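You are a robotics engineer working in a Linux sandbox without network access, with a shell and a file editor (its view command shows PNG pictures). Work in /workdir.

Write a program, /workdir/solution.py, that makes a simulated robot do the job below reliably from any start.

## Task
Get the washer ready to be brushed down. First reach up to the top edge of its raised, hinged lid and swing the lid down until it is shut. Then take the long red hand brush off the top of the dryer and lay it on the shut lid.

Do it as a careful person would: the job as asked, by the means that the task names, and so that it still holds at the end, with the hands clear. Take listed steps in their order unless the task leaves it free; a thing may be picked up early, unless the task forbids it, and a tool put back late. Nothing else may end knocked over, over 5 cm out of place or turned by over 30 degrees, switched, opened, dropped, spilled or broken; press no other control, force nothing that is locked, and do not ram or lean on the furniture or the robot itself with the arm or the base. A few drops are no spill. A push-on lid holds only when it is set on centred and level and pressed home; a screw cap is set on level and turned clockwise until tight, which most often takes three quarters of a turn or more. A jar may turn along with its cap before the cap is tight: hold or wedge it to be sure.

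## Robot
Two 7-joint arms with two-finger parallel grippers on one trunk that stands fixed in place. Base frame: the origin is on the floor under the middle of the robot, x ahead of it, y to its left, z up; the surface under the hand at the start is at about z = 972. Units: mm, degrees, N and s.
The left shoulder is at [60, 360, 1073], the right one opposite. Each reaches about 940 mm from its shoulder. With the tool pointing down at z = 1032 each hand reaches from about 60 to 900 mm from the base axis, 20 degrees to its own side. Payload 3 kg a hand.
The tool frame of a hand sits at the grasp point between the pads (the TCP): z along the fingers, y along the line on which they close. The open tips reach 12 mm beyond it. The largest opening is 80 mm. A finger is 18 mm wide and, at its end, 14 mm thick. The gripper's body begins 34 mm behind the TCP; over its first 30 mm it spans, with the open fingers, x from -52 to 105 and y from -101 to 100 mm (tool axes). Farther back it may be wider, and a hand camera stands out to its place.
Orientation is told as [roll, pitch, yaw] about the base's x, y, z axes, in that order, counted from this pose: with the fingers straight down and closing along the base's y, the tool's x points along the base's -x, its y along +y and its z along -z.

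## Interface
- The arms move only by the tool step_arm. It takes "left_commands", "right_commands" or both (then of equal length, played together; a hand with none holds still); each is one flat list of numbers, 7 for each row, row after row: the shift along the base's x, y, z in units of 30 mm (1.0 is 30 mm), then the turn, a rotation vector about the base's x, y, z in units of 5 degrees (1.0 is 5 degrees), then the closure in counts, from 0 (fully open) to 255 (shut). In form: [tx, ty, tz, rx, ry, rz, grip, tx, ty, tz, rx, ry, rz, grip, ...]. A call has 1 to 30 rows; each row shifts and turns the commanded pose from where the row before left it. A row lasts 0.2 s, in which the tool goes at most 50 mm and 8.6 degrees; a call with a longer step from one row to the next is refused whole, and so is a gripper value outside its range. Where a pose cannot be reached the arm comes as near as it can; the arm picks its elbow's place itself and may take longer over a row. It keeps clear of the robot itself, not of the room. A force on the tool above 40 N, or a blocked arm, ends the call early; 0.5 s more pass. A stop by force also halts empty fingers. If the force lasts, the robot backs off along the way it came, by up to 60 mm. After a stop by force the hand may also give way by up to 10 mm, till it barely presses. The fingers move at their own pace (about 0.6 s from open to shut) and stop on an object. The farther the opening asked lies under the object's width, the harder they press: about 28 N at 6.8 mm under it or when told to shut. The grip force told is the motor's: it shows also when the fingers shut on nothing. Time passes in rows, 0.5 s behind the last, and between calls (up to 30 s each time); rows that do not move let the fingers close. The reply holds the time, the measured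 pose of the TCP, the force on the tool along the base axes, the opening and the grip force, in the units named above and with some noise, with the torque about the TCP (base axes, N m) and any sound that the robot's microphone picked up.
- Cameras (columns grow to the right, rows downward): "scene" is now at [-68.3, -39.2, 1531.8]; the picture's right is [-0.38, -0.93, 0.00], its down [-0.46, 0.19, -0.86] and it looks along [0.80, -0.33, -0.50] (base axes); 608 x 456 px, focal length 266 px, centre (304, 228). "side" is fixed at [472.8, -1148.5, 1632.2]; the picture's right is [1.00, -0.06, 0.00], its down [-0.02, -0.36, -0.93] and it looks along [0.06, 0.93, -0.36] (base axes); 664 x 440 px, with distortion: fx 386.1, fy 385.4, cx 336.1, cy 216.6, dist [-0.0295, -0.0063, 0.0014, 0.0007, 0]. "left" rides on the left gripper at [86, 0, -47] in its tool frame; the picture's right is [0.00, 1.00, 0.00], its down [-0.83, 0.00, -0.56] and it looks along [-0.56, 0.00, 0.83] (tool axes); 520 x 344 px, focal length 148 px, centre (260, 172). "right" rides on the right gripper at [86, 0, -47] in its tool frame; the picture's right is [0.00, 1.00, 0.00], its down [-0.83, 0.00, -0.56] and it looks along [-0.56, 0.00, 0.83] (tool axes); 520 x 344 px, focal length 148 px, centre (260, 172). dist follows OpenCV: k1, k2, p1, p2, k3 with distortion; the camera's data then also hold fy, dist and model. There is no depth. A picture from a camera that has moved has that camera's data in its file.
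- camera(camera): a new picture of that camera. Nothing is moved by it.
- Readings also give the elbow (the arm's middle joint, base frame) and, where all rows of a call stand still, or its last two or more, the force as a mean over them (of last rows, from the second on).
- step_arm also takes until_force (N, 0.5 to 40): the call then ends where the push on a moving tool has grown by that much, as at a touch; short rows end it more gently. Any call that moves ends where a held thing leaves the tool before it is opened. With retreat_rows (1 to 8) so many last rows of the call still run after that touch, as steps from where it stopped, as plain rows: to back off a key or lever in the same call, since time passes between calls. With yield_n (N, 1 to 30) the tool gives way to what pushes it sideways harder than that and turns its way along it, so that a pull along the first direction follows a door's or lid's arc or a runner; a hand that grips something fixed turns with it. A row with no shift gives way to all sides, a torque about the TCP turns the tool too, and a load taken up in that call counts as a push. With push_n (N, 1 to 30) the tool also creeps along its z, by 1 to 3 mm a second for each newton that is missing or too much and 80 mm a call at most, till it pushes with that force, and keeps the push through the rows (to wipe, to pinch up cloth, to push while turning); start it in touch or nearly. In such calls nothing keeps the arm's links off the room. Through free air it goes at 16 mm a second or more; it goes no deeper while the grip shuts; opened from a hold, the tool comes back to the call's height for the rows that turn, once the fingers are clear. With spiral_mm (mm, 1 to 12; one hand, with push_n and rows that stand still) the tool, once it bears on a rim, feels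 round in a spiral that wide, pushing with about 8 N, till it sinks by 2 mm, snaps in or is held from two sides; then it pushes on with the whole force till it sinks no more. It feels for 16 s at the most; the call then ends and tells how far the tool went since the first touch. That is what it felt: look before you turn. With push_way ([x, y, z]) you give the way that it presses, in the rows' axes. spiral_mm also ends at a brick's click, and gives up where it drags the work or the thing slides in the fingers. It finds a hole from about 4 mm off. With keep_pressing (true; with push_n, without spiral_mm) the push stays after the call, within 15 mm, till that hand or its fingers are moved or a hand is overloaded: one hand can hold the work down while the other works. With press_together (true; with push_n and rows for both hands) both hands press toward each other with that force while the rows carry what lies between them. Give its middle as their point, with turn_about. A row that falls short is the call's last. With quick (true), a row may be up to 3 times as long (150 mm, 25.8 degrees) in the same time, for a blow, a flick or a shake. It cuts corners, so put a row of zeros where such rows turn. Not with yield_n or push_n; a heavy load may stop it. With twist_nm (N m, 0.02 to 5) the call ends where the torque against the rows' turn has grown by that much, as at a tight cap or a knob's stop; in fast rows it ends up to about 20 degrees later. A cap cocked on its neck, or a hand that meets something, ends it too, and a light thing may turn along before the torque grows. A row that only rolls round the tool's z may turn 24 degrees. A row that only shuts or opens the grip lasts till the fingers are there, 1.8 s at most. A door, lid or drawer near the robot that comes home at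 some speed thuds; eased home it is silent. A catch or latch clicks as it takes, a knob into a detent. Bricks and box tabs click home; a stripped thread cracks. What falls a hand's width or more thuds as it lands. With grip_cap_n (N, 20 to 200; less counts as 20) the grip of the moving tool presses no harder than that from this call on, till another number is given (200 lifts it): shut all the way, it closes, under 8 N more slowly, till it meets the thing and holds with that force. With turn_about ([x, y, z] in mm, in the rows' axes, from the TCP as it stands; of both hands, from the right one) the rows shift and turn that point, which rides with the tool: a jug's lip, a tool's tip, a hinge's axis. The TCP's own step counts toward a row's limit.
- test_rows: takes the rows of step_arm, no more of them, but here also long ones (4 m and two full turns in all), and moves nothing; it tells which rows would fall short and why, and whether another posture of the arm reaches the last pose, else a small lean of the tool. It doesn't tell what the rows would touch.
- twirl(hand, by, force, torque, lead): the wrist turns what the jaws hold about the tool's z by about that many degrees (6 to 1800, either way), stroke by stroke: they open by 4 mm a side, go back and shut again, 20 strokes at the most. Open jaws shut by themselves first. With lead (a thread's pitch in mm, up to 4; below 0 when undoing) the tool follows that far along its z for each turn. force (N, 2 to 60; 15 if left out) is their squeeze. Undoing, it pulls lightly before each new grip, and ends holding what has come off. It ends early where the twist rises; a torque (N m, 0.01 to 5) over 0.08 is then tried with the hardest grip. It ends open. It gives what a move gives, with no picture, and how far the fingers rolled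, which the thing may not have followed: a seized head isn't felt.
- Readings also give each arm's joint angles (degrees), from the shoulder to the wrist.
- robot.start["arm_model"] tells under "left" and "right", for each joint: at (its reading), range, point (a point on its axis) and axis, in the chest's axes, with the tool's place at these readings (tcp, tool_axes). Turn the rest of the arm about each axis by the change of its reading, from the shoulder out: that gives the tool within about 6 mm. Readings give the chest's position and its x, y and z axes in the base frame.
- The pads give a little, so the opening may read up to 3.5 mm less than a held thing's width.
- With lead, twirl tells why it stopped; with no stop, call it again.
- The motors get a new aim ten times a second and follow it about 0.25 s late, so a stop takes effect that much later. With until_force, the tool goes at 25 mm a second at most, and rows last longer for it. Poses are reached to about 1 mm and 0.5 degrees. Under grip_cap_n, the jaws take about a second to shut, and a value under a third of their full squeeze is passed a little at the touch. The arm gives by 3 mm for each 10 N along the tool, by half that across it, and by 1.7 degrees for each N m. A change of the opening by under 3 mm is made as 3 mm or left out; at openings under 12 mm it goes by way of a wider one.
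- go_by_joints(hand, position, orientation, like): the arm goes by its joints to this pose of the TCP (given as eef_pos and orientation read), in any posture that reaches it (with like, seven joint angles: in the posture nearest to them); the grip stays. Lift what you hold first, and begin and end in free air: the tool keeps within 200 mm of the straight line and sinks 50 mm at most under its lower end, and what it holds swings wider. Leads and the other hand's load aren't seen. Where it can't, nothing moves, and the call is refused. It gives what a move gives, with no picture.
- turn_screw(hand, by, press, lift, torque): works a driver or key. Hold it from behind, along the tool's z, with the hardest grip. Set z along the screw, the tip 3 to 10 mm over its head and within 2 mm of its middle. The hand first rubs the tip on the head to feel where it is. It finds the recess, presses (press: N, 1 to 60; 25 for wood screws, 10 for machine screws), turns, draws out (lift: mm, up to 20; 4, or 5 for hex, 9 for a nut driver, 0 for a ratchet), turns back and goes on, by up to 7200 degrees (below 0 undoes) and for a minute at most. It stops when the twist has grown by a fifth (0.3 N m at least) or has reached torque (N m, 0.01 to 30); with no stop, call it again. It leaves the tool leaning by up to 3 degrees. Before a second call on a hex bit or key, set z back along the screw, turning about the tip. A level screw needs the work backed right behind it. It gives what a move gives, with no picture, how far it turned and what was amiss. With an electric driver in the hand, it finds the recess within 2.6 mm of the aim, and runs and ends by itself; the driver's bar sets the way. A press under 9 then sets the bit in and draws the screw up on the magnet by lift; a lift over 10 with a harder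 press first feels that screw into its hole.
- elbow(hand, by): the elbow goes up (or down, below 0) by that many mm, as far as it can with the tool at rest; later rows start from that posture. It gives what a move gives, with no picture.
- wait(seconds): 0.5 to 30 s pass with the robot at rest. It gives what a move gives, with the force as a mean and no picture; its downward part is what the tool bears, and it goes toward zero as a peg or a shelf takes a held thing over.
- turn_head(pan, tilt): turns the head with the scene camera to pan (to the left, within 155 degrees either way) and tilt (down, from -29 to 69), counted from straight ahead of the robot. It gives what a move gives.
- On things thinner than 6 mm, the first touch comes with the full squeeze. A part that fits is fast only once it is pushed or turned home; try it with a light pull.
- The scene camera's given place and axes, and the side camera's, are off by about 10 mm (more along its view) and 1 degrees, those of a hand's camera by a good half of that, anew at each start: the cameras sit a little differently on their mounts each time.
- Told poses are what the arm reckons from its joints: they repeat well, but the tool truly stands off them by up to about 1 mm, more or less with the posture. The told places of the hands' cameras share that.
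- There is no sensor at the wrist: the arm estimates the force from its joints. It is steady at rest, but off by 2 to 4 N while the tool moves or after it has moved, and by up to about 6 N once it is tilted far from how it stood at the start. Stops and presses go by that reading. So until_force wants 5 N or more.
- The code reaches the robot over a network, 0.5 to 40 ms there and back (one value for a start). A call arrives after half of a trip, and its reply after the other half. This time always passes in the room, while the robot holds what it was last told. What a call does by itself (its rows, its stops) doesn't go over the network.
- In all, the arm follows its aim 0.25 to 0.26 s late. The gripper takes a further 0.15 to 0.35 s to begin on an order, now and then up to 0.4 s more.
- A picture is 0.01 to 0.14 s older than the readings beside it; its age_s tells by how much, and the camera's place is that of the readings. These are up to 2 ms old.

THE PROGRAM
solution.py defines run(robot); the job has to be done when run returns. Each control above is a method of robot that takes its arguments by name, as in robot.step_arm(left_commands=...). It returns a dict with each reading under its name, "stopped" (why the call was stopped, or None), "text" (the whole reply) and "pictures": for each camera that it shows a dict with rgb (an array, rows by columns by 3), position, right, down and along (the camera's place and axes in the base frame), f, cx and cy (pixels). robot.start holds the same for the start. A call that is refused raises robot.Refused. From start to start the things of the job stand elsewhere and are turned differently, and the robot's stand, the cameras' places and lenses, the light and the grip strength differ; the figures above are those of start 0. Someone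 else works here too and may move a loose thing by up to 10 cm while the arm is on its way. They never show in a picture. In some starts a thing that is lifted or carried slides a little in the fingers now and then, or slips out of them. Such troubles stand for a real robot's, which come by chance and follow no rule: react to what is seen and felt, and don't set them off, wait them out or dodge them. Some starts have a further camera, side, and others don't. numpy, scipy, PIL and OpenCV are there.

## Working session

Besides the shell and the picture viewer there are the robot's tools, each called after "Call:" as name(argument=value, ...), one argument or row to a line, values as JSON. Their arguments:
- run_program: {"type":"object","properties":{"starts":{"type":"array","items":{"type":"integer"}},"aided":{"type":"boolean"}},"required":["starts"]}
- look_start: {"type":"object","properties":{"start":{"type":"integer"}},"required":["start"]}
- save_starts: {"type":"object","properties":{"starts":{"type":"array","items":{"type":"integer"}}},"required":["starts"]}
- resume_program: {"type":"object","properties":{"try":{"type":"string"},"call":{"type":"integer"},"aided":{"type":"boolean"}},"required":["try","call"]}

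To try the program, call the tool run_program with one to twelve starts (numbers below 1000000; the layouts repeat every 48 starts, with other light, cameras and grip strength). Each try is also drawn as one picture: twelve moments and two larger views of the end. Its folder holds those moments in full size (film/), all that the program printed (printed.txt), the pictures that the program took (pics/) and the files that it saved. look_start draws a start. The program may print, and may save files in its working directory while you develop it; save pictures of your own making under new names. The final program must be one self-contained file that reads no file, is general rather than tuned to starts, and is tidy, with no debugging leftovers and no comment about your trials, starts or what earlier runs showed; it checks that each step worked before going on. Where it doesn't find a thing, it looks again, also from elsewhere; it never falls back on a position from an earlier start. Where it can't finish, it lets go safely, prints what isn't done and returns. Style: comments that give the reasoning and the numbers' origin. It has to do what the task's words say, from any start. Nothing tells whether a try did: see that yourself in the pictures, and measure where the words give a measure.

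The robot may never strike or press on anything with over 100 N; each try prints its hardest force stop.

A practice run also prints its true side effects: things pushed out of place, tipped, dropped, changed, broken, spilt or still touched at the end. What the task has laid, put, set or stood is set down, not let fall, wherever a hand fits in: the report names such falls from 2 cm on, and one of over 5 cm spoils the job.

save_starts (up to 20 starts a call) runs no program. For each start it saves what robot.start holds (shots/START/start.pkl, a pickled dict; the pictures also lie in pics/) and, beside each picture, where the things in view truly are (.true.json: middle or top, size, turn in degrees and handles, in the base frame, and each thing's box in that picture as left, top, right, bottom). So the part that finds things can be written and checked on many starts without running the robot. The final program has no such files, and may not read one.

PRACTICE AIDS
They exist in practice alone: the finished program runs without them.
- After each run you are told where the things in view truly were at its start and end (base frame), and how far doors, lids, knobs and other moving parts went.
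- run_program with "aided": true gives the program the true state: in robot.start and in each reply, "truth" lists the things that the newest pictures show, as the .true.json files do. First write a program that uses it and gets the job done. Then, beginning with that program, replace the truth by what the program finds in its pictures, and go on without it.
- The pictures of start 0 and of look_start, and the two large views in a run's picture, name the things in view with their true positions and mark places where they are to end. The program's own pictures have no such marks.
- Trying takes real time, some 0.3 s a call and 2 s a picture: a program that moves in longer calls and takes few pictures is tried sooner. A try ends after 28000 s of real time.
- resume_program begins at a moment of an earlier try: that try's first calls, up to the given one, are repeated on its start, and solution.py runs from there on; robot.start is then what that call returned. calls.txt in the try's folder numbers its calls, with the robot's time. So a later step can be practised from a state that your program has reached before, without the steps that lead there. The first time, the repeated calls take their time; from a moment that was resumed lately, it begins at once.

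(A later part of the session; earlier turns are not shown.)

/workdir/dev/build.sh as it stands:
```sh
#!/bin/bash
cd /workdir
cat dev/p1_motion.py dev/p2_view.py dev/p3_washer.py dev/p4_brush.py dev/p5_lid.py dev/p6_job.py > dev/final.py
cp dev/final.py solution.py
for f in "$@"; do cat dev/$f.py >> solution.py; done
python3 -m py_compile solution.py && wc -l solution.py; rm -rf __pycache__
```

```bash
cd /workdir; dev/build.sh; awk 'length>110{print FILENAME": "FNR}' solution.py; python3 -m pyflakes solution.py 2>&1 | head; sed -n '/^def grasps/,/^def places_on_lid/p;/^def pick_up/,/^def set_down/p;/^def lay_brush/,$p' solution.py; grep -n -i "start [0-9]\|trial\|debug\|earlier run" solution.py; md5sum solution.py
```

```text
1094 solution.py
python3.13: No module named pyflakes
def grasps(arm, washer, brush, retry):
    """The grips that the arm reaches, the best first. Each retry begins with another one.

    The hand stands upright if it can. Where the brush is far off or close to a console, the
    hand leans along the brush or rolls across it, back toward the shoulder.
    """
    grips = GRIPS[abs(brush.roll)]
    # The wrist has the most room at a yaw of about 75 degrees toward the other arm.
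    easy = -75 * np.sign(arm.shoulder[1])
    yaws = sorted((brush.yaw, brush.yaw + 180), key=lambda yaw: abs((yaw - easy + 180) % 360 - 180))
    choices = [(5 * flip + 4 * ((rank - retry) % len(grips)) + abs(lean) / 2 + roll,  # in degrees of roll
                yaw, own, width, lean, roll)
               for flip, yaw in enumerate(yaws) for rank, (own, width, leans) in enumerate(grips)
               for lean in leans for roll in (0, 4, 8, 14, 22, 30)]
    along, across = brush.axes.T[:2]
    # Up to 9 mm higher the fingers still grip well. Beside the lid's edge they may have to stand
    # higher by all of its 20 mm, which is the last resort.
    for most_lift, (_, yaw, own, width, lean, roll) in itertools.product((9, 20), sorted(choices)):
        position, opening = brush.on_brush(np.array(own)), min(OPEN, 2 * width + 8)
        axis = along * np.sign((position - arm.shoulder) @ across)
        attitude = turn(axis, roll) @ turn(across, brush.tilt - lean) @ turn(Z, yaw) @ DOWN
        # The finger tips, 14 mm thick, keep 4 mm over the surface all the way as they shut.
        tips = position + corners((-9, 9), np.linspace(-1, 1, 9) * (opening / 2 + 14), [TIP]) @ attitude.T
        lift = max(0, (washer.surface(tips) + 4 - tips[:, 2]).max())
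        position = position + lift * Z
        if (lift < most_lift and clears_consoles(washer, position, attitude)
                and arm.posture(position + CARRY * Z, attitude) is not None):
            # Rolled fingers tilt the brush by up to 4 degrees before friction locks it. That is
            # taken back, because on its bristles it topples from about 8 degrees.
            yield Grasp(position, attitude, turn(axis, -min(3.5, roll / 3)) @ attitude, width, opening)


def places_on_lid(arm, washer, brush):
def pick_up(arm, washer, brush, goal, attitude, retry):
    """Get the fingers round the brush and shut them. Someone may move it meanwhile, so it is
    looked at from above and again from just over it. Returns the way to the goal, or None with
    the hand open and raised."""
    hover_over(arm, brush, attitude)
    seen, score = search_brush(hand_view(arm), washer, brush)
    if score < SEEN or has_moved(brush, seen, 20):
        return None
    brush = seen
    grasp, way = plan_move(arm, washer, brush, goal, retry)
    if grasp is None:
        return None
    if np.linalg.norm(turn_between(attitude, grasp.attitude)) > 45:
        hover_over(arm, brush, grasp.attitude)

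    # At 45 mm up the tips are just over the brush; from there on, any touch ends the descent.
    # That touch is the only guard on a retry, and for a brush on its back, whose bristles hide
    # its handle from so close.
    position, attitude = grasp[:2]
    blocked = arm.move((position + CARRY * Z, attitude), speed=100)
    if not blocked and (retry > 0 or brush.roll == 180 or still_there(arm, washer, brush)):
        if grasp.opening < OPEN:
            arm.set_opening(grasp.opening)
        arm.move((position, attitude), until_force=10)
        if arm.position[2] > position[2] + 6:
            arm.shift(10 * Z, speed=50)  # off what is in the way: opening would drag it along
        else:
            arm.set_opening(grasp.width - SQUEEZE)
            if holds(arm) and arm.width < grasp.width + 6:
                return way
    let_go(arm, washer)
    return None


def set_down(arm, height):
def lay_brush(left, right, washer):
    """Pick, carry, set down and look, until the brush is seen to lie well on the lid. One that
    slipped onto the lid is picked up and laid anew. The left hand takes over where the lid's
    middle is too far off for the right one."""
    arm, laid, misses = right, False, 0
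    for _ in range(20):
        brush = locate_brush(arm, (left, right), washer)
        if laid and washer.lid_margin(brush.outline()).min() > 20:
            if (arm is left or np.linalg.norm(brush.foot - washer.lid_middle) < 120
                    or plan_move(left, washer, brush, places_on_lid, 0)[0] is None):
                return
        retry = misses // 2  # one miss or slip may be chance; a second one calls for another grip
        arm, goal, attitude = choose_move((left, right), washer, brush, retry)
        park(left if arm is right else right, washer)
        way = pick_up(arm, washer, brush, goal, attitude, retry)
        if way is not None:
            laid = carry(arm, washer, way)
        misses = 0 if way is not None and laid else misses + 1
    raise GiveUp("the brush did not come to lie on the lid")


def clear_hands(arms, washer):
    """Let go of whatever is held, once it is supported, and take both hands away."""
    for arm in arms:
        try:
            if holds(arm):
                set_down(arm, washer.top + 18)
            if arm.opening < OPEN or arm.position[2] < washer.top + HOVER - 10:
                let_go(arm, washer)
            park(arm, washer)
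        except (GiveUp, arm.robot.Refused) as trouble:
            print(f"The {arm.name} hand could not be taken away: {trouble}")


def run(robot):
    left, right = Arm(robot, "left"), Arm(robot, "right")
    washer, undone = None, "the lid is not shut and the brush is not on it"
    try:
        washer = locate_washer(robot, left, right)
        shut_lid(left, washer)
        undone = "the lid is shut, but the brush is not laid on it"
        park(left, washer)
        lay_brush(left, right, washer)
        print("Done: the lid is shut and the brush lies on it.")
    except Exception as trouble:  # whatever the reason, the hands still have to let go and leave
        print(f"Not done: {undone} ({type(trouble).__name__}: {trouble}).")
    if washer is not None:
        clear_hands((left, right), washer)
1517e8df392cad1feb7b5106376142c9  solution.py
```

Call:
run_program(
  starts=[96,97,98,99,100,101,102,103,104,105,106,107],
)

```text
start 96: the program ran to its end; ended at 83 s after 40 calls; force stops 0; side effects: none; picture: runs/047_start96/film.png
truly, at the start (base frame, mm): washer lid middle [796.0, 49.0, 1189.0], turned to 92.0 degrees (shut 0.0, open 104.0); hand brush middle [607.0, -532.0, 1011.0], turned 18.0 degrees; washer load size dial middle [858.0, 295.0, 1058.0], turned to 60.0 degrees (shut 0.0, open 120.0); dryer heat dial middle [904.0, -456.0, 1058.0], turned to 0.0 degrees (shut 0.0, open 120.0)
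truly, at the end (base frame, mm): washer lid middle [583.0, 49.0, 985.0], turned to -0.0 degrees (shut 0.0, open 104.0); hand brush middle [590.0, 56.0, 1031.0], turned 78.0 degrees; laundry soap bar middle [550.0, -845.0, 987.0], turned -90.0 degrees
truly, parts that move: washer lid turns from 0 (shut) to 104 (open) degrees: 92 at the start, -0 to 92 on the way, -0 at the end; washer load size dial turns from 0 (shut) to 120 (open) degrees: 60 at the start, 60 to 60 on the way, 60 at the end; dryer heat dial turns from 0 (shut) to 120 (open) degrees: 0 at the start, 0 to 0 on the way, 0 at the end; dryer wrinkle care dial turns from 0 (shut) to 60 (open) degrees: 0 at the start, 0 to 0 on the way, 0 at the end; dryer timer dial turns from 0 (shut) to 180 (open) degrees: -0 at the start, -0 to -0 on the way, -0 at the end; washer start button slides from 0 (shut) to 5 (open) mm: -0 at the start, -0 to -0 on the way, -0 at the end; dryer start button slides from 0 (shut) to 5 (open) mm: -0 at the start, -0 to -0 on the way, -0 at the end; washer cycle dial turns from 0 (shut) to 250 (open) degrees: 0 at the start, 0 to 0 on the way, 0 at the end
Done: the lid is shut and the brush lies on it.

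start 97: the program ran to its end; ended at 82 s after 40 calls; force stops 0; side effects: none; picture: runs/047_start97/film.png
truly, at the start (base frame, mm): washer lid middle [796.0, 49.0, 1189.0], turned to 92.0 degrees (shut 0.0, open 104.0); hand brush middle [661.0, -484.0, 1011.0], turned -1.0 degrees; washer start button middle [862.0, -190.0, 1056.0], slid to -0.0 (shut 0.0, open 5.0); dryer heat dial middle [904.0, -456.0, 1058.0], turned to 0.0 degrees (shut 0.0, open 120.0)
truly, at the end (base frame, mm): washer lid middle [583.0, 49.0, 985.0], turned to -0.0 degrees (shut 0.0, open 104.0); hand brush middle [585.0, 54.0, 1031.0], turned 89.0 degrees; laundry soap bar middle [725.0, -650.0, 987.0], turned -90.0 degrees
truly, parts that move: washer lid turns from 0 (shut) to 104 (open) degrees: 92 at the start, -0 to 92 on the way, -0 at the end; washer start button slides from 0 (shut) to 5 (open) mm: -0 at the start, -0 to -0 on the way, -0 at the end; dryer heat dial turns from 0 (shut) to 120 (open) degrees: 0 at the start, 0 to 0 on the way, 0 at the end; dryer wrinkle care dial turns from 0 (shut) to 60 (open) degrees: 0 at the start, 0 to 0 on the way, 0 at the end; dryer timer dial turns from 0 (shut) to 180 (open) degrees: -0 at the start, -0 to -0 on the way, -0 at the end; dryer start button slides from 0 (shut) to 5 (open) mm: -0 at the start, -0 to -0 on the way, -0 at the end; washer cycle dial turns from 0 (shut) to 250 (open) degrees: 0 at the start, 0 to 0 on the way, 0 at the end; washer temperature dial turns from 0 (shut) to 120 (open) degrees: 0 at the start, 0 to 0 on the way, 0 at the end
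Done: the lid is shut and the brush lies on it.

start 98: the program ran to its end; ended at 82 s after 40 calls; force stops 0; side effects: none; picture: runs/047_start98/film.png
truly, at the start (base frame, mm): washer lid middle [796.0, 49.0, 1189.0], turned to 92.0 degrees (shut 0.0, open 104.0); hand brush middle [506.0, -493.0, 1011.0], turned 173.0 degrees; washer load size dial middle [858.0, 295.0, 1058.0], turned to 60.0 degrees (shut 0.0, open 120.0); dryer heat dial middle [904.0, -456.0, 1058.0], turned to 0.0 degrees (shut 0.0, open 120.0); laundry soap bar middle [610.0, -650.0, 987.0], turned -90.0 degrees
truly, at the end (base frame, mm): washer lid middle [583.0, 49.0, 985.0], turned to -0.0 degrees (shut 0.0, open 104.0); hand brush middle [589.0, 47.0, 1031.0], turned 98.0 degrees; laundry soap bar middle [610.0, -650.0, 987.0], turned -90.0 degrees
truly, parts that move: washer lid turns from 0 (shut) to 104 (open) degrees: 92 at the start, -0 to 92 on the way, -0 at the end; washer load size dial turns from 0 (shut) to 120 (open) degrees: 60 at the start, 60 to 60 on the way, 60 at the end; dryer heat dial turns from 0 (shut) to 120 (open) degrees: 0 at the start, 0 to 0 on the way, 0 at the end; dryer wrinkle care dial turns from 0 (shut) to 60 (open) degrees: 0 at the start, 0 to 0 on the way, 0 at the end; washer cycle dial turns from 0 (shut) to 250 (open) degrees: 0 at the start, 0 to 0 on the way, 0 at the end
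Done: the lid is shut and the brush lies on it.

start 99: the program ran to its end; ended at 81 s after 40 calls; force stops 1, the hardest at 40 N; side effects: none; picture: runs/047_start99/film.png
truly, at the start (base frame, mm): washer lid middle [846.0, 49.0, 1189.0], turned to 92.0 degrees (shut 0.0, open 104.0); hand brush middle [845.0, -502.0, 1011.0], turned 124.0 degrees; laundry soap bar middle [647.0, -650.0, 987.0], turned -90.0 degrees; washer temperature dial middle [908.0, 190.0, 1058.0], turned to 0.0 degrees (shut 0.0, open 120.0)
truly, at the end (base frame, mm): washer lid middle [633.0, 49.0, 985.0], turned to -0.0 degrees (shut 0.0, open 104.0); hand brush middle [635.0, 57.0, 1031.0], turned 95.0 degrees; laundry soap bar middle [647.0, -650.0, 987.0], turned -90.0 degrees
truly, parts that move: washer lid turns from 0 (shut) to 104 (open) degrees: 92 at the start, -0 to 92.1 on the way, -0 at the end; washer temperature dial turns from 0 (shut) to 120 (open) degrees: 0 at the start, 0 to 0 on the way, 0 at the end; dryer wrinkle care dial turns from 0 (shut) to 60 (open) degrees: 0 at the start, 0 to 0 on the way, 0 at the end; washer cycle dial turns from 0 (shut) to 250 (open) degrees: 0 at the start, 0 to 0 on the way, 0 at the end; washer start button slides from 0 (shut) to 5 (open) mm: -0 at the start, -0 to -0 on the way, -0 at the end; dryer heat dial turns from 0 (shut) to 120 (open) degrees: 0 at the start, 0 to 0 on the way, 0 at the end; dryer timer dial turns from 0 (shut) to 180 (open) degrees: -0 at the start, -0 to -0 on the way, -0 at the end; dryer start button slides from 0 (shut) to 5 (open) mm: -0 at the start, -0 to -0 on the way, -0 at the end
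Done: the lid is shut and the brush lies on it.

start 100: the program ran to its end; ended at 98 s after 52 calls; force stops 0; side effects: none; picture: runs/047_start100/film.png
truly, at the start (base frame, mm): washer lid middle [896.0, 349.0, 1189.0], turned to 92.0 degrees (shut 0.0, open 104.0); hand brush middle [575.0, -257.0, 1011.0], turned 87.0 degrees; laundry soap bar middle [650.0, -506.0, 987.0], turned -90.0 degrees
truly, at the end (base frame, mm): washer lid middle [683.0, 349.0, 985.0], turned to -0.0 degrees (shut 0.0, open 104.0); hand brush middle [690.0, 355.0, 1031.0], turned 87.0 degrees; laundry soap bar middle [650.0, -506.0, 987.0], turned -90.0 degrees
truly, parts that move: washer lid turns from 0 (shut) to 104 (open) degrees: 92 at the start, -0 to 92 on the way, -0 at the end; washer start button slides from 0 (shut) to 5 (open) mm: -0 at the start, -0 to -0 on the way, -0 at the end; dryer wrinkle care dial turns from 0 (shut) to 60 (open) degrees: 0 at the start, 0 to 0 on the way, 0 at the end; dryer heat dial turns from 0 (shut) to 120 (open) degrees: 0 at the start, 0 to 0 on the way, 0 at the end; dryer door turns from 0 (shut) to 115 (open) degrees: 0 at the start, 0 to 0 on the way, 0 at the end; washer cycle dial turns from 0 (shut) to 250 (open) degrees: 0 at the start, 0 to 0 on the way, 0 at the end; washer temperature dial turns from 0 (shut) to 120 (open) degrees: 0 at the start, 0 to 0 on the way, 0 at the end; washer load size dial turns from 0 (shut) to 120 (open) degrees: 60 at the start, 60 to 60 on the way, 60 at the end
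Done: the lid is shut and the brush lies on it.

start 101: the program ran to its end; ended at 82 s after 40 calls; force stops 0; side effects: none; picture: runs/047_start101/film.png
truly, at the start (base frame, mm): washer lid middle [796.0, -1.0, 1189.0], turned to 92.0 degrees (shut 0.0, open 104.0); hand brush middle [670.0, -689.0, 1011.0], turned 48.0 degrees; washer load size dial middle [858.0, 245.0, 1058.0], turned to 60.0 degrees (shut 0.0, open 120.0); washer temperature dial middle [858.0, 140.0, 1058.0], turned to 0.0 degrees (shut 0.0, open 120.0); dryer heat dial middle [904.0, -506.0, 1058.0], turned to 0.0 degrees (shut 0.0, open 120.0)
truly, at the end (base frame, mm): washer lid middle [583.0, -1.0, 985.0], turned to -0.0 degrees (shut 0.0, open 104.0); hand brush middle [591.0, 3.0, 1031.0], turned 78.0 degrees; laundry soap bar middle [514.0, -700.0, 987.0], turned -90.0 degrees
truly, parts that move: washer lid turns from 0 (shut) to 104 (open) degrees: 92 at the start, -0 to 92 on the way, -0 at the end; washer load size dial turns from 0 (shut) to 120 (open) degrees: 60 at the start, 60 to 60 on the way, 60 at the end; washer temperature dial turns from 0 (shut) to 120 (open) degrees: 0 at the start, 0 to 0 on the way, 0 at the end; dryer heat dial turns from 0 (shut) to 120 (open) degrees: 0 at the start, 0 to 0 on the way, 0 at the end; dryer timer dial turns from 0 (shut) to 180 (open) degrees: -0 at the start, -0 to -0 on the way, -0 at the end; dryer wrinkle care dial turns from 0 (shut) to 60 (open) degrees: 0 at the start, 0 to 0 on the way, 0 at the end; dryer start button slides from 0 (shut) to 5 (open) mm: -0 at the start, -0 to -0 on the way, -0 at the end; washer cycle dial turns from 0 (shut) to 250 (open) degrees: -0 at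 the start, -0 to -0 on the way, -0 at the end
Done: the lid is shut and the brush lies on it.

start 102: the program ran to its end; ended at 79 s after 39 calls; force stops 0; side effects: none; picture: runs/047_start102/film.png
truly, at the start (base frame, mm): washer lid middle [896.0, 249.0, 1189.0], turned to 92.0 degrees (shut 0.0, open 104.0); hand brush middle [854.0, -242.0, 1011.0], turned -105.0 degrees; laundry soap bar middle [650.0, -362.0, 987.0], turned -90.0 degrees
truly, at the end (base frame, mm): washer lid middle [683.0, 249.0, 985.0], turned to -0.0 degrees (shut 0.0, open 104.0); hand brush middle [645.0, 210.0, 1031.0], turned -89.0 degrees; laundry soap bar middle [650.0, -362.0, 987.0], turned -90.0 degrees
truly, parts that move: washer lid turns from 0 (shut) to 104 (open) degrees: 92 at the start, -0 to 92 on the way, -0 at the end; dryer heat dial turns from 0 (shut) to 120 (open) degrees: 0 at the start, 0 to 0 on the way, 0 at the end; dryer wrinkle care dial turns from 0 (shut) to 60 (open) degrees: 0 at the start, 0 to 0 on the way, 0 at the end; dryer timer dial turns from 0 (shut) to 180 (open) degrees: -0 at the start, -0 to -0 on the way, -0 at the end; washer start button slides from 0 (shut) to 5 (open) mm: -0 at the start, -0 to -0 on the way, -0 at the end; dryer start button slides from 0 (shut) to 5 (open) mm: -0 at the start, -0 to -0 on the way, -0 at the end; washer cycle dial turns from 0 (shut) to 250 (open) degrees: 0 at the start, 0 to 0 on the way, 0 at the end; washer temperature dial turns from 0 (shut) to 120 (open) degrees: 0 at the start, 0 to 0 on the way, 0 at the end
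Done: the lid is shut and the brush lies on it.

start 103: the program ran to its end; ended at 99 s after 53 calls; force stops 0; side effects: none; picture: runs/047_start103/film.png
truly, at the start (base frame, mm): washer lid middle [896.0, 349.0, 1189.0], turned to 92.0 degrees (shut 0.0, open 104.0); hand brush middle [863.0, -394.0, 1011.0], turned 75.0 degrees; laundry soap bar middle [650.0, -489.0, 987.0], turned -90.0 degrees
truly, at the end (base frame, mm): washer lid middle [683.0, 349.0, 985.0], turned to -0.0 degrees (shut 0.0, open 104.0); hand brush middle [687.0, 350.0, 1031.0], turned 105.0 degrees; laundry soap bar middle [650.0, -489.0, 987.0], turned -90.0 degrees
truly, parts that move: washer lid turns from 0 (shut) to 104 (open) degrees: 92 at the start, -0 to 92 on the way, -0 at the end; washer start button slides from 0 (shut) to 5 (open) mm: -0 at the start, -0 to -0 on the way, -0 at the end; dryer timer dial turns from 0 (shut) to 180 (open) degrees: -0 at the start, -0 to -0 on the way, -0 at the end; dryer start button slides from 0 (shut) to 5 (open) mm: -0 at the start, -0 to -0 on the way, -0 at the end; dryer wrinkle care dial turns from 0 (shut) to 60 (open) degrees: 0 at the start, 0 to 0 on the way, 0 at the end; dryer heat dial turns from 0 (shut) to 120 (open) degrees: 0 at the start, 0 to 0 on the way, 0 at the end; cold supply valve turns from 0 (shut) to 270 (open) degrees: 270 at the start, 270 to 270 on the way, 270 at the end; dryer drum turns from 0 (shut) to 360 (open) degrees: 0 at the start, 0 to 0 on the way, 0 at the end
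Done: the lid is shut and the brush lies on it.

start 104: the program ran to its end; ended at 81 s after 40 calls; force stops 0; side effects: none; picture: runs/047_start104/film.png
truly, at the start (base frame, mm): washer lid middle [796.0, 49.0, 1189.0], turned to 92.0 degrees (shut 0.0, open 104.0); hand brush middle [704.0, -730.0, 1011.0], turned -115.0 degrees; washer start button middle [862.0, -190.0, 1056.0], slid to -0.0 (shut 0.0, open 5.0); dryer heat dial middle [904.0, -456.0, 1058.0], turned to 0.0 degrees (shut 0.0, open 120.0)
truly, at the end (base frame, mm): washer lid middle [583.0, 49.0, 985.0], turned to -0.0 degrees (shut 0.0, open 104.0); hand brush middle [587.0, 54.0, 1031.0], turned -100.0 degrees; laundry soap bar middle [550.0, -770.0, 987.0], turned -90.0 degrees
truly, parts that move: washer lid turns from 0 (shut) to 104 (open) degrees: 92 at the start, -0 to 92 on the way, -0 at the end; washer start button slides from 0 (shut) to 5 (open) mm: -0 at the start, -0 to -0 on the way, -0 at the end; dryer heat dial turns from 0 (shut) to 120 (open) degrees: 0 at the start, 0 to 0 on the way, 0 at the end; dryer timer dial turns from 0 (shut) to 180 (open) degrees: -0 at the start, -0 to -0 on the way, -0 at the end; dryer start button slides from 0 (shut) to 5 (open) mm: -0 at the start, -0 to -0 on the way, -0 at the end; dryer wrinkle care dial turns from 0 (shut) to 60 (open) degrees: 0 at the start, 0 to 0 on the way, 0 at the end; washer cycle dial turns from 0 (shut) to 250 (open) degrees: 0 at the start, 0 to 0 on the way, 0 at the end; washer temperature dial turns from 0 (shut) to 120 (open) degrees: -0 at the start, -0 to -0 on the way, -0 at the end
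Done: the lid is shut and the brush lies on it.

start 105: the program ran to its end; ended at 79 s after 40 calls; force stops 0; side effects: none; picture: runs/047_start105/film.png
truly, at the start (base frame, mm): washer lid middle [796.0, 249.0, 1189.0], turned to 92.0 degrees (shut 0.0, open 104.0); hand brush middle [477.0, -243.0, 1011.0], turned 2.0 degrees; laundry soap bar middle [708.0, -450.0, 987.0], turned -90.0 degrees; dryer wrinkle care dial middle [904.0, -356.0, 1058.0], turned to 0.0 degrees (shut 0.0, open 60.0); dryer heat dial middle [904.0, -256.0, 1058.0], turned to 0.0 degrees (shut 0.0, open 120.0); dryer timer dial middle [904.0, -496.0, 1058.0], turned to -0.0 degrees (shut 0.0, open 180.0)
truly, at the end (base frame, mm): washer lid middle [583.0, 249.0, 985.0], turned to -0.0 degrees (shut 0.0, open 104.0); hand brush middle [567.0, 233.0, 1031.0], turned -73.0 degrees; laundry soap bar middle [708.0, -450.0, 987.0], turned -90.0 degrees
truly, parts that move: washer lid turns from 0 (shut) to 104 (open) degrees: 92 at the start, -0 to 92 on the way, -0 at the end; dryer wrinkle care dial turns from 0 (shut) to 60 (open) degrees: 0 at the start, 0 to 0 on the way, 0 at the end; dryer heat dial turns from 0 (shut) to 120 (open) degrees: 0 at the start, 0 to 0 on the way, 0 at the end; dryer timer dial turns from 0 (shut) to 180 (open) degrees: -0 at the start, -0 to -0 on the way, -0 at the end; washer load size dial turns from 0 (shut) to 120 (open) degrees: 60 at the start, 60 to 60 on the way, 60 at the end; washer start button slides from 0 (shut) to 5 (open) mm: -0 at the start, -0 to -0 on the way, -0 at the end; washer cycle dial turns from 0 (shut) to 250 (open) degrees: 0 at the start, 0 to 0 on the way, 0 at the end
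Done: the lid is shut and the brush lies on it.

start 106: the program ran to its end; ended at 84 s after 40 calls; force stops 0; side effects: none; picture: runs/047_start106/film.png
truly, at the start (base frame, mm): washer lid middle [896.0, 249.0, 1189.0], turned to 92.0 degrees (shut 0.0, open 104.0); hand brush middle [851.0, -211.0, 1011.0], turned 152.0 degrees; laundry soap bar middle [650.0, -481.0, 987.0], turned -90.0 degrees
truly, at the end (base frame, mm): washer lid middle [683.0, 249.0, 985.0], turned to -0.0 degrees (shut 0.0, open 104.0); hand brush middle [642.0, 214.0, 1031.0], turned -118.0 degrees; laundry soap bar middle [650.0, -481.0, 987.0], turned -90.0 degrees
truly, parts that move: washer lid turns from 0 (shut) to 104 (open) degrees: 92 at the start, -0 to 92 on the way, -0 at the end; dryer heat dial turns from 0 (shut) to 120 (open) degrees: 0 at the start, 0 to 0 on the way, 0 at the end; dryer wrinkle care dial turns from 0 (shut) to 60 (open) degrees: 0 at the start, 0 to 0 on the way, 0 at the end; washer start button slides from 0 (shut) to 5 (open) mm: -0 at the start, -0 to -0 on the way, -0 at the end; dryer timer dial turns from 0 (shut) to 180 (open) degrees: -0 at the start, -0 to -0 on the way, -0 at the end
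Done: the lid is shut and the brush lies on it.

start 107: the program ran to its end; ended at 80 s after 39 calls; force stops 0; side effects: none; picture: runs/047_start107/film.png
truly, at the start (base frame, mm): washer lid middle [846.0, 299.0, 1189.0], turned to 92.0 degrees (shut 0.0, open 104.0); hand brush middle [698.0, -164.0, 1011.0], turned -35.0 degrees; laundry soap bar middle [600.0, -489.0, 987.0], turned -90.0 degrees
truly, at the end (base frame, mm): washer lid middle [633.0, 299.0, 985.0], turned to -0.0 degrees (shut 0.0, open 104.0); hand brush middle [577.0, 235.0, 1031.0], turned -80.0 degrees; laundry soap bar middle [600.0, -489.0, 987.0], turned -90.0 degrees
truly, parts that move: washer lid turns from 0 (shut) to 104 (open) degrees: 92 at the start, -0 to 92 on the way, -0 at the end; washer start button slides from 0 (shut) to 5 (open) mm: -0 at the start, -0 to -0 on the way, -0 at the end; dryer heat dial turns from 0 (shut) to 120 (open) degrees: 0 at the start, 0 to 0 on the way, 0 at the end; dryer wrinkle care dial turns from 0 (shut) to 60 (open) degrees: 0 at the start, 0 to 0 on the way, 0 at the end; dryer timer dial turns from 0 (shut) to 180 (open) degrees: -0 at the start, -0 to -0 on the way, -0 at the end; washer cycle dial turns from 0 (shut) to 250 (open) degrees: -0 at the start, -0 to -0 on the way, -0 at the end; washer temperature dial turns from 0 (shut) to 120 (open) degrees: 0 at the start, 0 to 0 on the way, 0 at the end
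Done: the lid is shut and the brush lies on it.
```

```bash
cd /workdir; dev/build.sh dbg
```

```text
1132 solution.py
```

Call:
run_program(
  starts=[99],
)

```text
start 99: the program ran to its end; ended at 83 s after 40 calls; force stops 0; side effects: none; picture: runs/048_start99/film.png
truly, at the start (base frame, mm): washer lid middle [846.0, 49.0, 1189.0], turned to 92.0 degrees (shut 0.0, open 104.0); hand brush middle [845.0, -502.0, 1011.0], turned 124.0 degrees; laundry soap bar middle [647.0, -650.0, 987.0], turned -90.0 degrees; washer temperature dial middle [908.0, 190.0, 1058.0], turned to 0.0 degrees (shut 0.0, open 120.0)
truly, at the end (base frame, mm): washer lid middle [633.0, 49.0, 985.0], turned to -0.0 degrees (shut 0.0, open 104.0); hand brush middle [633.0, 56.0, 1031.0], turned 95.0 degrees; laundry soap bar middle [647.0, -650.0, 987.0], turned -90.0 degrees
truly, parts that move: washer lid turns from 0 (shut) to 104 (open) degrees: 92 at the start, -0 to 92.1 on the way, -0 at the end; washer temperature dial turns from 0 (shut) to 120 (open) degrees: 0 at the start, 0 to 0 on the way, 0 at the end; dryer wrinkle care dial turns from 0 (shut) to 60 (open) degrees: 0 at the start, 0 to 0 on the way, 0 at the end; washer cycle dial turns from 0 (shut) to 250 (open) degrees: 0 at the start, 0 to 0 on the way, 0 at the end; dryer heat dial turns from 0 (shut) to 120 (open) degrees: 0 at the start, 0 to 0 on the way, 0 at the end; dryer timer dial turns from 0 (shut) to 180 (open) degrees: -0 at the start, -0 to -0 on the way, -0 at the end; washer start button slides from 0 (shut) to 5 (open) mm: -0 at the start, -0 to -0 on the way, -0 at the end; dryer start button slides from 0 (shut) to 5 (open) mm: -0 at the start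, -0 to -0 on the way, -0 at the end
Done: the lid is shut and the brush lies on it.
```

```bash
cd /workdir; d=$(ls -d runs/*_start99 | tail -1); grep -B3 -A4 "passed its\|click" $d/log.txt | sed 's/  */ /g; s/q\[[^]]*\]//' | cut -c1-200; grep "fit_opening" $d/log.txt runs/045_start37/log.txt runs/045_start17/log.txt runs/044*/log.txt; paste <(cut -d' ' -f1,2,4 runs/047_start99/calls.txt) <(cut -d' ' -f2 runs/047_start98/calls.txt) | tail -22
```

```text
swing_lid -> True [0.1s]
 39.8 left swing_to [ 463.7 140.1 1134.7] err[-0.1 -0.6 0.4] F[-1.8, -0.3, -0.5] w80.0  
 41.5 left move [ 463.9 140.9 1033.9] err[ 0.1 0.2 -0.4] F[-0.5, -1.9, 1.7] w0.0  
 45.1 left move [ 463.6 140.7 1004.7] err[-0.2 -0. 6.4] F[-4.4, -0.1, 15.4] w0.0  ['heard: click']
 46.2 left move [ 463.6 140.8 1028.3] err[-0.2 0.1 0. ] F[0.0, -1.5, -0.5] w0.0  
 49.1 left move [ 464.1 140.9 1004.9] err[0. 0. 0.] F[-1.2, -1.8, 1.5] w0.0  stopped in row 12 (left hand): the force on the tool changed by as much as was asked; the commanded pose now l 
 51.3 left move [ 463.2 140.6 1164.8] err[-0.6 -0.1 0.5] F[-0.1, 0.0, -0.7] w79.6  
press_lid -> True [0.0s]
runs/048_start99/log.txt:fit_opening -> (W([834.9  51.9 984.3],-0.59), 0.91) [0.0s]
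runs/045_start37/log.txt:fit_opening -> (W([786.8 152.5 985.1],0.48), 0.99) [0.0s]
runs/045_start17/log.txt:fit_opening -> (W([839.6 104.7 983.6],0.45), 0.96) [0.0s]
runs/044_start141/log.txt:fit_opening -> (W([688.2 553.  984.4],0.25), 0.95) [0.0s]
runs/044_start38/log.txt:fit_opening -> (W([836.8  51.8 984.8],-0.34), 0.92) [0.0s]
runs/044_start45/log.txt:fit_opening -> (W([687.4 546.8 985.1],-0.41), 0.97) [0.0s]
runs/044_start93/log.txt:fit_opening -> (W([687.6 553.1 984.8],0.27), 0.94) [0.0s]
19 39.4 go_by_joints	38.6
20 41.1 step_arm	40.3
21 44.6 step_arm	44.0
22 45.5 step_arm	45.2
23 48.5 step_arm	48.2
24 50.6 step_arm	50.6
25 53.1 go_by_joints	53.1
26 53.1 camera	53.1
27 57.3 go_by_joints	55.2
28 57.3 camera	55.3
29 59.6 step_arm	57.4
30 59.6 camera	57.4
31 62.0 step_arm	59.8
32 63.5 step_arm	61.5
33 64.6 step_arm	62.7
34 71.2 step_arm	69.2
35 72.9 step_arm	71.1
36 74.9 step_arm	73.2
37 76.2 step_arm	74.5
38 78.5 step_arm	76.8
39 78.5 camera	76.8
40 81.5 go_by_joints	81.6
```

```bash
cd /workdir; dev/build.sh; md5sum solution.py
```

```text
1094 solution.py
1517e8df392cad1feb7b5106376142c9  solution.py
```

Call:
run_program(
  starts=[108,109,110,111,112,113,114,115,116,117,118,119],
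)

```text
start 108: the program ran to its end; ended at 78 s after 39 calls; force stops 1, the hardest at 40 N; side effects: none; picture: runs/049_start108/film.png
truly, at the start (base frame, mm): washer lid middle [896.0, 249.0, 1189.0], turned to 92.0 degrees (shut 0.0, open 104.0); hand brush middle [761.0, -241.0, 1011.0], turned -92.0 degrees; laundry soap bar middle [650.0, -382.0, 987.0], turned -90.0 degrees
truly, at the end (base frame, mm): washer lid middle [683.0, 249.0, 985.0], turned to -0.0 degrees (shut 0.0, open 104.0); hand brush middle [630.0, 204.0, 1031.0], turned -107.0 degrees; laundry soap bar middle [650.0, -382.0, 987.0], turned -90.0 degrees
truly, parts that move: washer lid turns from 0 (shut) to 104 (open) degrees: 92 at the start, -0 to 92.1 on the way, -0 at the end; washer load size dial turns from 0 (shut) to 120 (open) degrees: 60 at the start, 60 to 60 on the way, 60 at the end; washer start button slides from 0 (shut) to 5 (open) mm: -0 at the start, -0 to -0 on the way, -0 at the end; dryer heat dial turns from 0 (shut) to 120 (open) degrees: 0 at the start, 0 to 0 on the way, 0 at the end; dryer wrinkle care dial turns from 0 (shut) to 60 (open) degrees: 0 at the start, 0 to 0 on the way, 0 at the end; dryer timer dial turns from 0 (shut) to 180 (open) degrees: -0 at the start, -0 to -0 on the way, -0 at the end; washer cycle dial turns from 0 (shut) to 250 (open) degrees: 0 at the start, 0 to 0 on the way, 0 at the end
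Done: the lid is shut and the brush lies on it.

start 109: the program ran to its end; ended at 81 s after 40 calls; force stops 0; side effects: none; picture: runs/049_start109/film.png
truly, at the start (base frame, mm): washer lid middle [846.0, 199.0, 1189.0], turned to 92.0 degrees (shut 0.0, open 104.0); hand brush middle [618.0, -404.0, 1011.0], turned 38.0 degrees; washer load size dial middle [908.0, 445.0, 1058.0], turned to 60.0 degrees (shut 0.0, open 120.0); laundry soap bar middle [600.0, -643.0, 987.0], turned -90.0 degrees
truly, at the end (base frame, mm): washer lid middle [633.0, 199.0, 985.0], turned to -0.0 degrees (shut 0.0, open 104.0); hand brush middle [594.0, 163.0, 1031.0], turned 98.0 degrees; laundry soap bar middle [600.0, -643.0, 987.0], turned -90.0 degrees
truly, parts that move: washer lid turns from 0 (shut) to 104 (open) degrees: 92 at the start, -0 to 92 on the way, -0 at the end; washer load size dial turns from 0 (shut) to 120 (open) degrees: 60 at the start, 60 to 60 on the way, 60 at the end; washer start button slides from 0 (shut) to 5 (open) mm: -0 at the start, -0 to -0 on the way, -0 at the end; dryer wrinkle care dial turns from 0 (shut) to 60 (open) degrees: 0 at the start, 0 to 0 on the way, 0 at the end; dryer heat dial turns from 0 (shut) to 120 (open) degrees: 0 at the start, 0 to 0 on the way, 0 at the end; dryer timer dial turns from 0 (shut) to 180 (open) degrees: -0 at the start, -0 to -0 on the way, -0 at the end; washer temperature dial turns from 0 (shut) to 120 (open) degrees: 0 at the start, 0 to 0 on the way, 0 at the end
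Done: the lid is shut and the brush lies on it.

start 110: the program ran to its end; ended at 98 s after 51 calls; force stops 0; side effects: none; picture: runs/049_start110/film.png
truly, at the start (base frame, mm): washer lid middle [796.0, 49.0, 1189.0], turned to 92.0 degrees (shut 0.0, open 104.0); hand brush middle [535.0, -483.0, 1011.0], turned -36.0 degrees; washer load size dial middle [858.0, 295.0, 1058.0], turned to 60.0 degrees (shut 0.0, open 120.0); washer temperature dial middle [858.0, 190.0, 1058.0], turned to 0.0 degrees (shut 0.0, open 120.0); dryer heat dial middle [904.0, -456.0, 1058.0], turned to 0.0 degrees (shut 0.0, open 120.0); laundry soap bar middle [592.0, -650.0, 987.0], turned -90.0 degrees
truly, at the end (base frame, mm): washer lid middle [583.0, 49.0, 985.0], turned to -0.0 degrees (shut 0.0, open 104.0); hand brush middle [579.0, 53.0, 1010.0], turned -83.0 degrees; laundry soap bar middle [592.0, -650.0, 987.0], turned -90.0 degrees
truly, parts that move: washer lid turns from 0 (shut) to 104 (open) degrees: 92 at the start, -0 to 92 on the way, -0 at the end; washer load size dial turns from 0 (shut) to 120 (open) degrees: 60 at the start, 60 to 60 on the way, 60 at the end; washer temperature dial turns from 0 (shut) to 120 (open) degrees: 0 at the start, 0 to 0 on the way, 0 at the end; dryer heat dial turns from 0 (shut) to 120 (open) degrees: 0 at the start, 0 to 0 on the way, 0 at the end; dryer wrinkle care dial turns from 0 (shut) to 60 (open) degrees: 0 at the start, 0 to 0 on the way, 0 at the end; dryer timer dial turns from 0 (shut) to 180 (open) degrees: -0 at the start, -0 to -0 on the way, -0 at the end; washer start button slides from 0 (shut) to 5 (open) mm: -0 at the start, -0 to -0 on the way, -0 at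 the end; washer cycle dial turns from 0 (shut) to 250 (open) degrees: 0 at the start, 0 to 0 on the way, 0 at the end
Done: the lid is shut and the brush lies on it.

start 111: the program ran to its end; ended at 79 s after 39 calls; force stops 0; side effects: none; picture: runs/049_start111/film.png
truly, at the start (base frame, mm): washer lid middle [796.0, 49.0, 1189.0], turned to 92.0 degrees (shut 0.0, open 104.0); hand brush middle [507.0, -448.0, 1011.0], turned 42.0 degrees; laundry soap bar middle [550.0, -619.0, 987.0], turned -90.0 degrees; washer start button middle [862.0, -190.0, 1056.0], slid to -0.0 (shut 0.0, open 5.0); dryer heat dial middle [904.0, -456.0, 1058.0], turned to 0.0 degrees (shut 0.0, open 120.0)
truly, at the end (base frame, mm): washer lid middle [583.0, 49.0, 985.0], turned to -0.0 degrees (shut 0.0, open 104.0); hand brush middle [587.0, 49.0, 1031.0], turned 87.0 degrees; laundry soap bar middle [550.0, -619.0, 987.0], turned -90.0 degrees
truly, parts that move: washer lid turns from 0 (shut) to 104 (open) degrees: 92 at the start, -0 to 92 on the way, -0 at the end; washer start button slides from 0 (shut) to 5 (open) mm: -0 at the start, -0 to -0 on the way, -0 at the end; dryer heat dial turns from 0 (shut) to 120 (open) degrees: 0 at the start, 0 to 0 on the way, 0 at the end; dryer wrinkle care dial turns from 0 (shut) to 60 (open) degrees: 0 at the start, 0 to 0 on the way, 0 at the end; washer cycle dial turns from 0 (shut) to 250 (open) degrees: 0 at the start, 0 to 0 on the way, 0 at the end; washer temperature dial turns from 0 (shut) to 120 (open) degrees: 0 at the start, 0 to 0 on the way, 0 at the end; washer load size dial turns from 0 (shut) to 120 (open) degrees: 60 at the start, 60 to 60 on the way, 60 at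 the end
Done: the lid is shut and the brush lies on it.

start 112: the program ran to its end; ended at 86 s after 40 calls; force stops 0; side effects: none; picture: runs/049_start112/film.png
truly, at the start (base frame, mm): washer lid middle [796.0, 49.0, 1189.0], turned to 92.0 degrees (shut 0.0, open 104.0); hand brush middle [550.0, -523.0, 1011.0], turned 159.0 degrees; washer load size dial middle [858.0, 295.0, 1058.0], turned to 60.0 degrees (shut 0.0, open 120.0); washer temperature dial middle [858.0, 190.0, 1058.0], turned to 0.0 degrees (shut 0.0, open 120.0); dryer heat dial middle [904.0, -456.0, 1058.0], turned to 0.0 degrees (shut 0.0, open 120.0); laundry soap bar middle [646.0, -650.0, 987.0], turned -90.0 degrees
truly, at the end (base frame, mm): washer lid middle [583.0, 49.0, 985.0], turned to -0.0 degrees (shut 0.0, open 104.0); hand brush middle [587.0, 53.0, 1031.0], turned 99.0 degrees; laundry soap bar middle [646.0, -650.0, 987.0], turned -90.0 degrees
truly, parts that move: washer lid turns from 0 (shut) to 104 (open) degrees: 92 at the start, -0 to 92 on the way, -0 at the end; washer load size dial turns from 0 (shut) to 120 (open) degrees: 60 at the start, 60 to 60 on the way, 60 at the end; washer temperature dial turns from 0 (shut) to 120 (open) degrees: 0 at the start, 0 to 0 on the way, 0 at the end; dryer heat dial turns from 0 (shut) to 120 (open) degrees: 0 at the start, 0 to 0 on the way, 0 at the end; dryer wrinkle care dial turns from 0 (shut) to 60 (open) degrees: 0 at the start, 0 to 0 on the way, 0 at the end; dryer timer dial turns from 0 (shut) to 180 (open) degrees: -0 at the start, -0 to -0 on the way, -0 at the end; washer cycle dial turns from 0 (shut) to 250 (open) degrees: 0 at the start, 0 to 0 on the way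, 0 at the end
Done: the lid is shut and the brush lies on it.

start 113: the program ran to its end; ended at 83 s after 40 calls; force stops 0; side effects: none; picture: runs/049_start113/film.png
truly, at the start (base frame, mm): washer lid middle [846.0, 99.0, 1189.0], turned to 92.0 degrees (shut 0.0, open 104.0); hand brush middle [620.0, -338.0, 1011.0], turned 2.0 degrees; laundry soap bar middle [600.0, -542.0, 987.0], turned -90.0 degrees
truly, at the end (base frame, mm): washer lid middle [633.0, 99.0, 985.0], turned to -0.0 degrees (shut 0.0, open 104.0); hand brush middle [638.0, 104.0, 1031.0], turned -87.0 degrees; laundry soap bar middle [600.0, -542.0, 987.0], turned -90.0 degrees
truly, parts that move: washer lid turns from 0 (shut) to 104 (open) degrees: 92 at the start, -0 to 92 on the way, -0 at the end; dryer heat dial turns from 0 (shut) to 120 (open) degrees: 0 at the start, 0 to 0 on the way, 0 at the end; washer start button slides from 0 (shut) to 5 (open) mm: -0 at the start, -0 to -0 on the way, -0 at the end; dryer wrinkle care dial turns from 0 (shut) to 60 (open) degrees: 0 at the start, 0 to 0 on the way, 0 at the end; dryer timer dial turns from 0 (shut) to 180 (open) degrees: -0 at the start, -0 to -0 on the way, -0 at the end; washer cycle dial turns from 0 (shut) to 250 (open) degrees: 0 at the start, 0 to 0 on the way, 0 at the end
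Done: the lid is shut and the brush lies on it.

start 114: the program ran to its end; ended at 105 s after 56 calls; force stops 0; side effects: none; picture: runs/049_start114/film.png
truly, at the start (base frame, mm): washer lid middle [846.0, 399.0, 1189.0], turned to 92.0 degrees (shut 0.0, open 104.0); hand brush middle [792.0, -397.0, 1011.0], turned 46.0 degrees; laundry soap bar middle [600.0, -410.0, 987.0], turned -90.0 degrees
truly, at the end (base frame, mm): washer lid middle [633.0, 399.0, 985.0], turned to -0.0 degrees (shut 0.0, open 104.0); hand brush middle [638.0, 401.0, 1031.0], turned 106.0 degrees; laundry soap bar middle [600.0, -410.0, 987.0], turned -90.0 degrees
truly, parts that move: washer lid turns from 0 (shut) to 104 (open) degrees: 92 at the start, -0 to 92 on the way, -0 at the end; washer load size dial turns from 0 (shut) to 120 (open) degrees: 60 at the start, 60 to 60 on the way, 60 at the end; washer start button slides from 0 (shut) to 5 (open) mm: -0 at the start, -0 to -0 on the way, -0 at the end; dryer timer dial turns from 0 (shut) to 180 (open) degrees: -0 at the start, -0 to -0 on the way, -0 at the end; dryer start button slides from 0 (shut) to 5 (open) mm: -0 at the start, -0 to -0 on the way, -0 at the end; dryer wrinkle care dial turns from 0 (shut) to 60 (open) degrees: 0 at the start, 0 to 0 on the way, 0 at the end; dryer heat dial turns from 0 (shut) to 120 (open) degrees: 0 at the start, 0 to 0 on the way, 0 at the end; cold supply valve turns from 0 (shut) to 270 (open) degrees: 270 at the start, 270 to 270 on the way, 270 at the end
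Done: the lid is shut and the brush lies on it.

start 115: the program ran to its end; ended at 85 s after 40 calls; force stops 0; side effects: none; picture: runs/049_start115/film.png
truly, at the start (base frame, mm): washer lid middle [796.0, 49.0, 1189.0], turned to 92.0 degrees (shut 0.0, open 104.0); hand brush middle [648.0, -480.0, 1011.0], turned 136.0 degrees; washer start button middle [862.0, -190.0, 1056.0], slid to -0.0 (shut 0.0, open 5.0); dryer heat dial middle [904.0, -456.0, 1058.0], turned to 0.0 degrees (shut 0.0, open 120.0)
truly, at the end (base frame, mm): washer lid middle [583.0, 49.0, 985.0], turned to -0.0 degrees (shut 0.0, open 104.0); hand brush middle [588.0, 53.0, 1031.0], turned 91.0 degrees; laundry soap bar middle [550.0, -680.0, 987.0], turned -90.0 degrees
truly, parts that move: washer lid turns from 0 (shut) to 104 (open) degrees: 92 at the start, -0 to 92 on the way, -0 at the end; washer start button slides from 0 (shut) to 5 (open) mm: -0 at the start, -0 to -0 on the way, -0 at the end; dryer heat dial turns from 0 (shut) to 120 (open) degrees: 0 at the start, 0 to 0 on the way, 0 at the end; dryer wrinkle care dial turns from 0 (shut) to 60 (open) degrees: 0 at the start, 0 to 0 on the way, 0 at the end; dryer timer dial turns from 0 (shut) to 180 (open) degrees: -0 at the start, -0 to -0 on the way, -0 at the end; washer cycle dial turns from 0 (shut) to 250 (open) degrees: -0 at the start, -0 to -0 on the way, -0 at the end; washer temperature dial turns from 0 (shut) to 120 (open) degrees: 0 at the start, 0 to 0 on the way, 0 at the end; washer load size dial turns from 0 (shut) to 120 (open) degrees: 60 at the start, 60 to 60 on the way, 60 at the end
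Done: the lid is shut and the brush lies on it.

start 116: the program ran to its end; ended at 103 s after 53 calls; force stops 1, the hardest at 40 N; side effects: none; picture: runs/049_start116/film.png
truly, at the start (base frame, mm): washer lid middle [846.0, 399.0, 1189.0], turned to 92.0 degrees (shut 0.0, open 104.0); hand brush middle [568.0, -350.0, 1011.0], turned 168.0 degrees; laundry soap bar middle [600.0, -500.0, 987.0], turned -90.0 degrees
truly, at the end (base frame, mm): washer lid middle [633.0, 399.0, 985.0], turned to -0.0 degrees (shut 0.0, open 104.0); hand brush middle [631.0, 394.0, 1031.0], turned -117.0 degrees; laundry soap bar middle [600.0, -500.0, 987.0], turned -90.0 degrees
truly, parts that move: washer lid turns from 0 (shut) to 104 (open) degrees: 92 at the start, -0 to 92 on the way, -0 at the end; washer load size dial turns from 0 (shut) to 120 (open) degrees: 60 at the start, 60 to 60 on the way, 60 at the end; washer start button slides from 0 (shut) to 5 (open) mm: -0 at the start, -0 to -0 on the way, -0 at the end; dryer timer dial turns from 0 (shut) to 180 (open) degrees: -0 at the start, -0 to -0 on the way, -0 at the end; dryer wrinkle care dial turns from 0 (shut) to 60 (open) degrees: 0 at the start, 0 to 0 on the way, 0 at the end; dryer door turns from 0 (shut) to 115 (open) degrees: 0 at the start, 0 to 0 on the way, 0 at the end
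Done: the lid is shut and the brush lies on it.

start 117: the program ran to its end; ended at 83 s after 40 calls; force stops 0; side effects: none; picture: runs/049_start117/film.png
truly, at the start (base frame, mm): washer lid middle [796.0, 49.0, 1189.0], turned to 92.0 degrees (shut 0.0, open 104.0); hand brush middle [648.0, -435.0, 1011.0], turned 38.0 degrees; washer load size dial middle [858.0, 295.0, 1058.0], turned to 60.0 degrees (shut 0.0, open 120.0); dryer heat dial middle [904.0, -456.0, 1058.0], turned to 0.0 degrees (shut 0.0, open 120.0)
truly, at the end (base frame, mm): washer lid middle [583.0, 49.0, 985.0], turned to -0.0 degrees (shut 0.0, open 104.0); hand brush middle [589.0, 48.0, 1031.0], turned 83.0 degrees; laundry soap bar middle [723.0, -650.0, 987.0], turned -90.0 degrees
truly, parts that move: washer lid turns from 0 (shut) to 104 (open) degrees: 92 at the start, -0 to 92 on the way, -0 at the end; washer load size dial turns from 0 (shut) to 120 (open) degrees: 60 at the start, 60 to 60 on the way, 60 at the end; dryer heat dial turns from 0 (shut) to 120 (open) degrees: 0 at the start, 0 to 0 on the way, 0 at the end; dryer wrinkle care dial turns from 0 (shut) to 60 (open) degrees: 0 at the start, 0 to 0 on the way, 0 at the end; washer start button slides from 0 (shut) to 5 (open) mm: -0 at the start, -0 to -0 on the way, -0 at the end; dryer timer dial turns from 0 (shut) to 180 (open) degrees: -0 at the start, -0 to -0 on the way, -0 at the end; washer cycle dial turns from 0 (shut) to 250 (open) degrees: 0 at the start, 0 to 0 on the way, 0 at the end; washer temperature dial turns from 0 (shut) to 120 (open) degrees: 0 at the start, 0 to 0 on the way, 0 at the end
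Done: the lid is shut and the brush lies on it.

start 118: the program ran to its end; ended at 101 s after 53 calls; force stops 1, the hardest at 40 N; side effects: none; picture: runs/049_start118/film.png
truly, at the start (base frame, mm): washer lid middle [796.0, 49.0, 1189.0], turned to 92.0 degrees (shut 0.0, open 104.0); hand brush middle [522.0, -461.0, 1011.0], turned -171.0 degrees; laundry soap bar middle [550.0, -581.0, 987.0], turned -90.0 degrees; washer start button middle [862.0, -190.0, 1056.0], slid to -0.0 (shut 0.0, open 5.0); dryer heat dial middle [904.0, -456.0, 1058.0], turned to 0.0 degrees (shut 0.0, open 120.0)
truly, at the end (base frame, mm): washer lid middle [583.0, 49.0, 985.0], turned to -0.0 degrees (shut 0.0, open 104.0); hand brush middle [582.0, 53.0, 1010.0], turned -96.0 degrees; laundry soap bar middle [550.0, -581.0, 987.0], turned -90.0 degrees
truly, parts that move: washer lid turns from 0 (shut) to 104 (open) degrees: 92 at the start, -0 to 92 on the way, -0 at the end; washer start button slides from 0 (shut) to 5 (open) mm: -0 at the start, -0 to -0 on the way, -0 at the end; dryer heat dial turns from 0 (shut) to 120 (open) degrees: 0 at the start, 0 to 0 on the way, 0 at the end; dryer wrinkle care dial turns from 0 (shut) to 60 (open) degrees: 0 at the start, 0 to 0 on the way, 0 at the end; washer cycle dial turns from 0 (shut) to 250 (open) degrees: 0 at the start, 0 to 0 on the way, 0 at the end; washer temperature dial turns from 0 (shut) to 120 (open) degrees: 0 at the start, 0 to 0 on the way, 0 at the end
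Done: the lid is shut and the brush lies on it.

start 119: the program ran to its end; ended at 81 s after 39 calls; force stops 0; side effects: none; picture: runs/049_start119/film.png
truly, at the start (base frame, mm): washer lid middle [796.0, 49.0, 1189.0], turned to 92.0 degrees (shut 0.0, open 104.0); hand brush middle [534.0, -514.0, 1011.0], turned 116.0 degrees; washer start button middle [862.0, -190.0, 1056.0], slid to -0.0 (shut 0.0, open 5.0); dryer heat dial middle [904.0, -456.0, 1058.0], turned to 0.0 degrees (shut 0.0, open 120.0)
truly, at the end (base frame, mm): washer lid middle [583.0, 49.0, 985.0], turned to -0.0 degrees (shut 0.0, open 104.0); hand brush middle [589.0, 50.0, 1031.0], turned 101.0 degrees; laundry soap bar middle [550.0, -752.0, 987.0], turned -90.0 degrees
truly, parts that move: washer lid turns from 0 (shut) to 104 (open) degrees: 92 at the start, 0 to 92 on the way, -0 at the end; washer start button slides from 0 (shut) to 5 (open) mm: -0 at the start, -0 to -0 on the way, -0 at the end; dryer heat dial turns from 0 (shut) to 120 (open) degrees: 0 at the start, 0 to 0 on the way, 0 at the end; dryer wrinkle care dial turns from 0 (shut) to 60 (open) degrees: 0 at the start, 0 to 0 on the way, 0 at the end; dryer timer dial turns from 0 (shut) to 180 (open) degrees: -0 at the start, -0 to -0 on the way, -0 at the end; washer cycle dial turns from 0 (shut) to 250 (open) degrees: 0 at the start, 0 to 0 on the way, 0 at the end; washer temperature dial turns from 0 (shut) to 120 (open) degrees: 0 at the start, 0 to 0 on the way, 0 at the end; washer load size dial turns from 0 (shut) to 120 (open) degrees: 60 at the start, 60 to 60 on the way, 60 at the end
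Done: the lid is shut and the brush lies on it.
```

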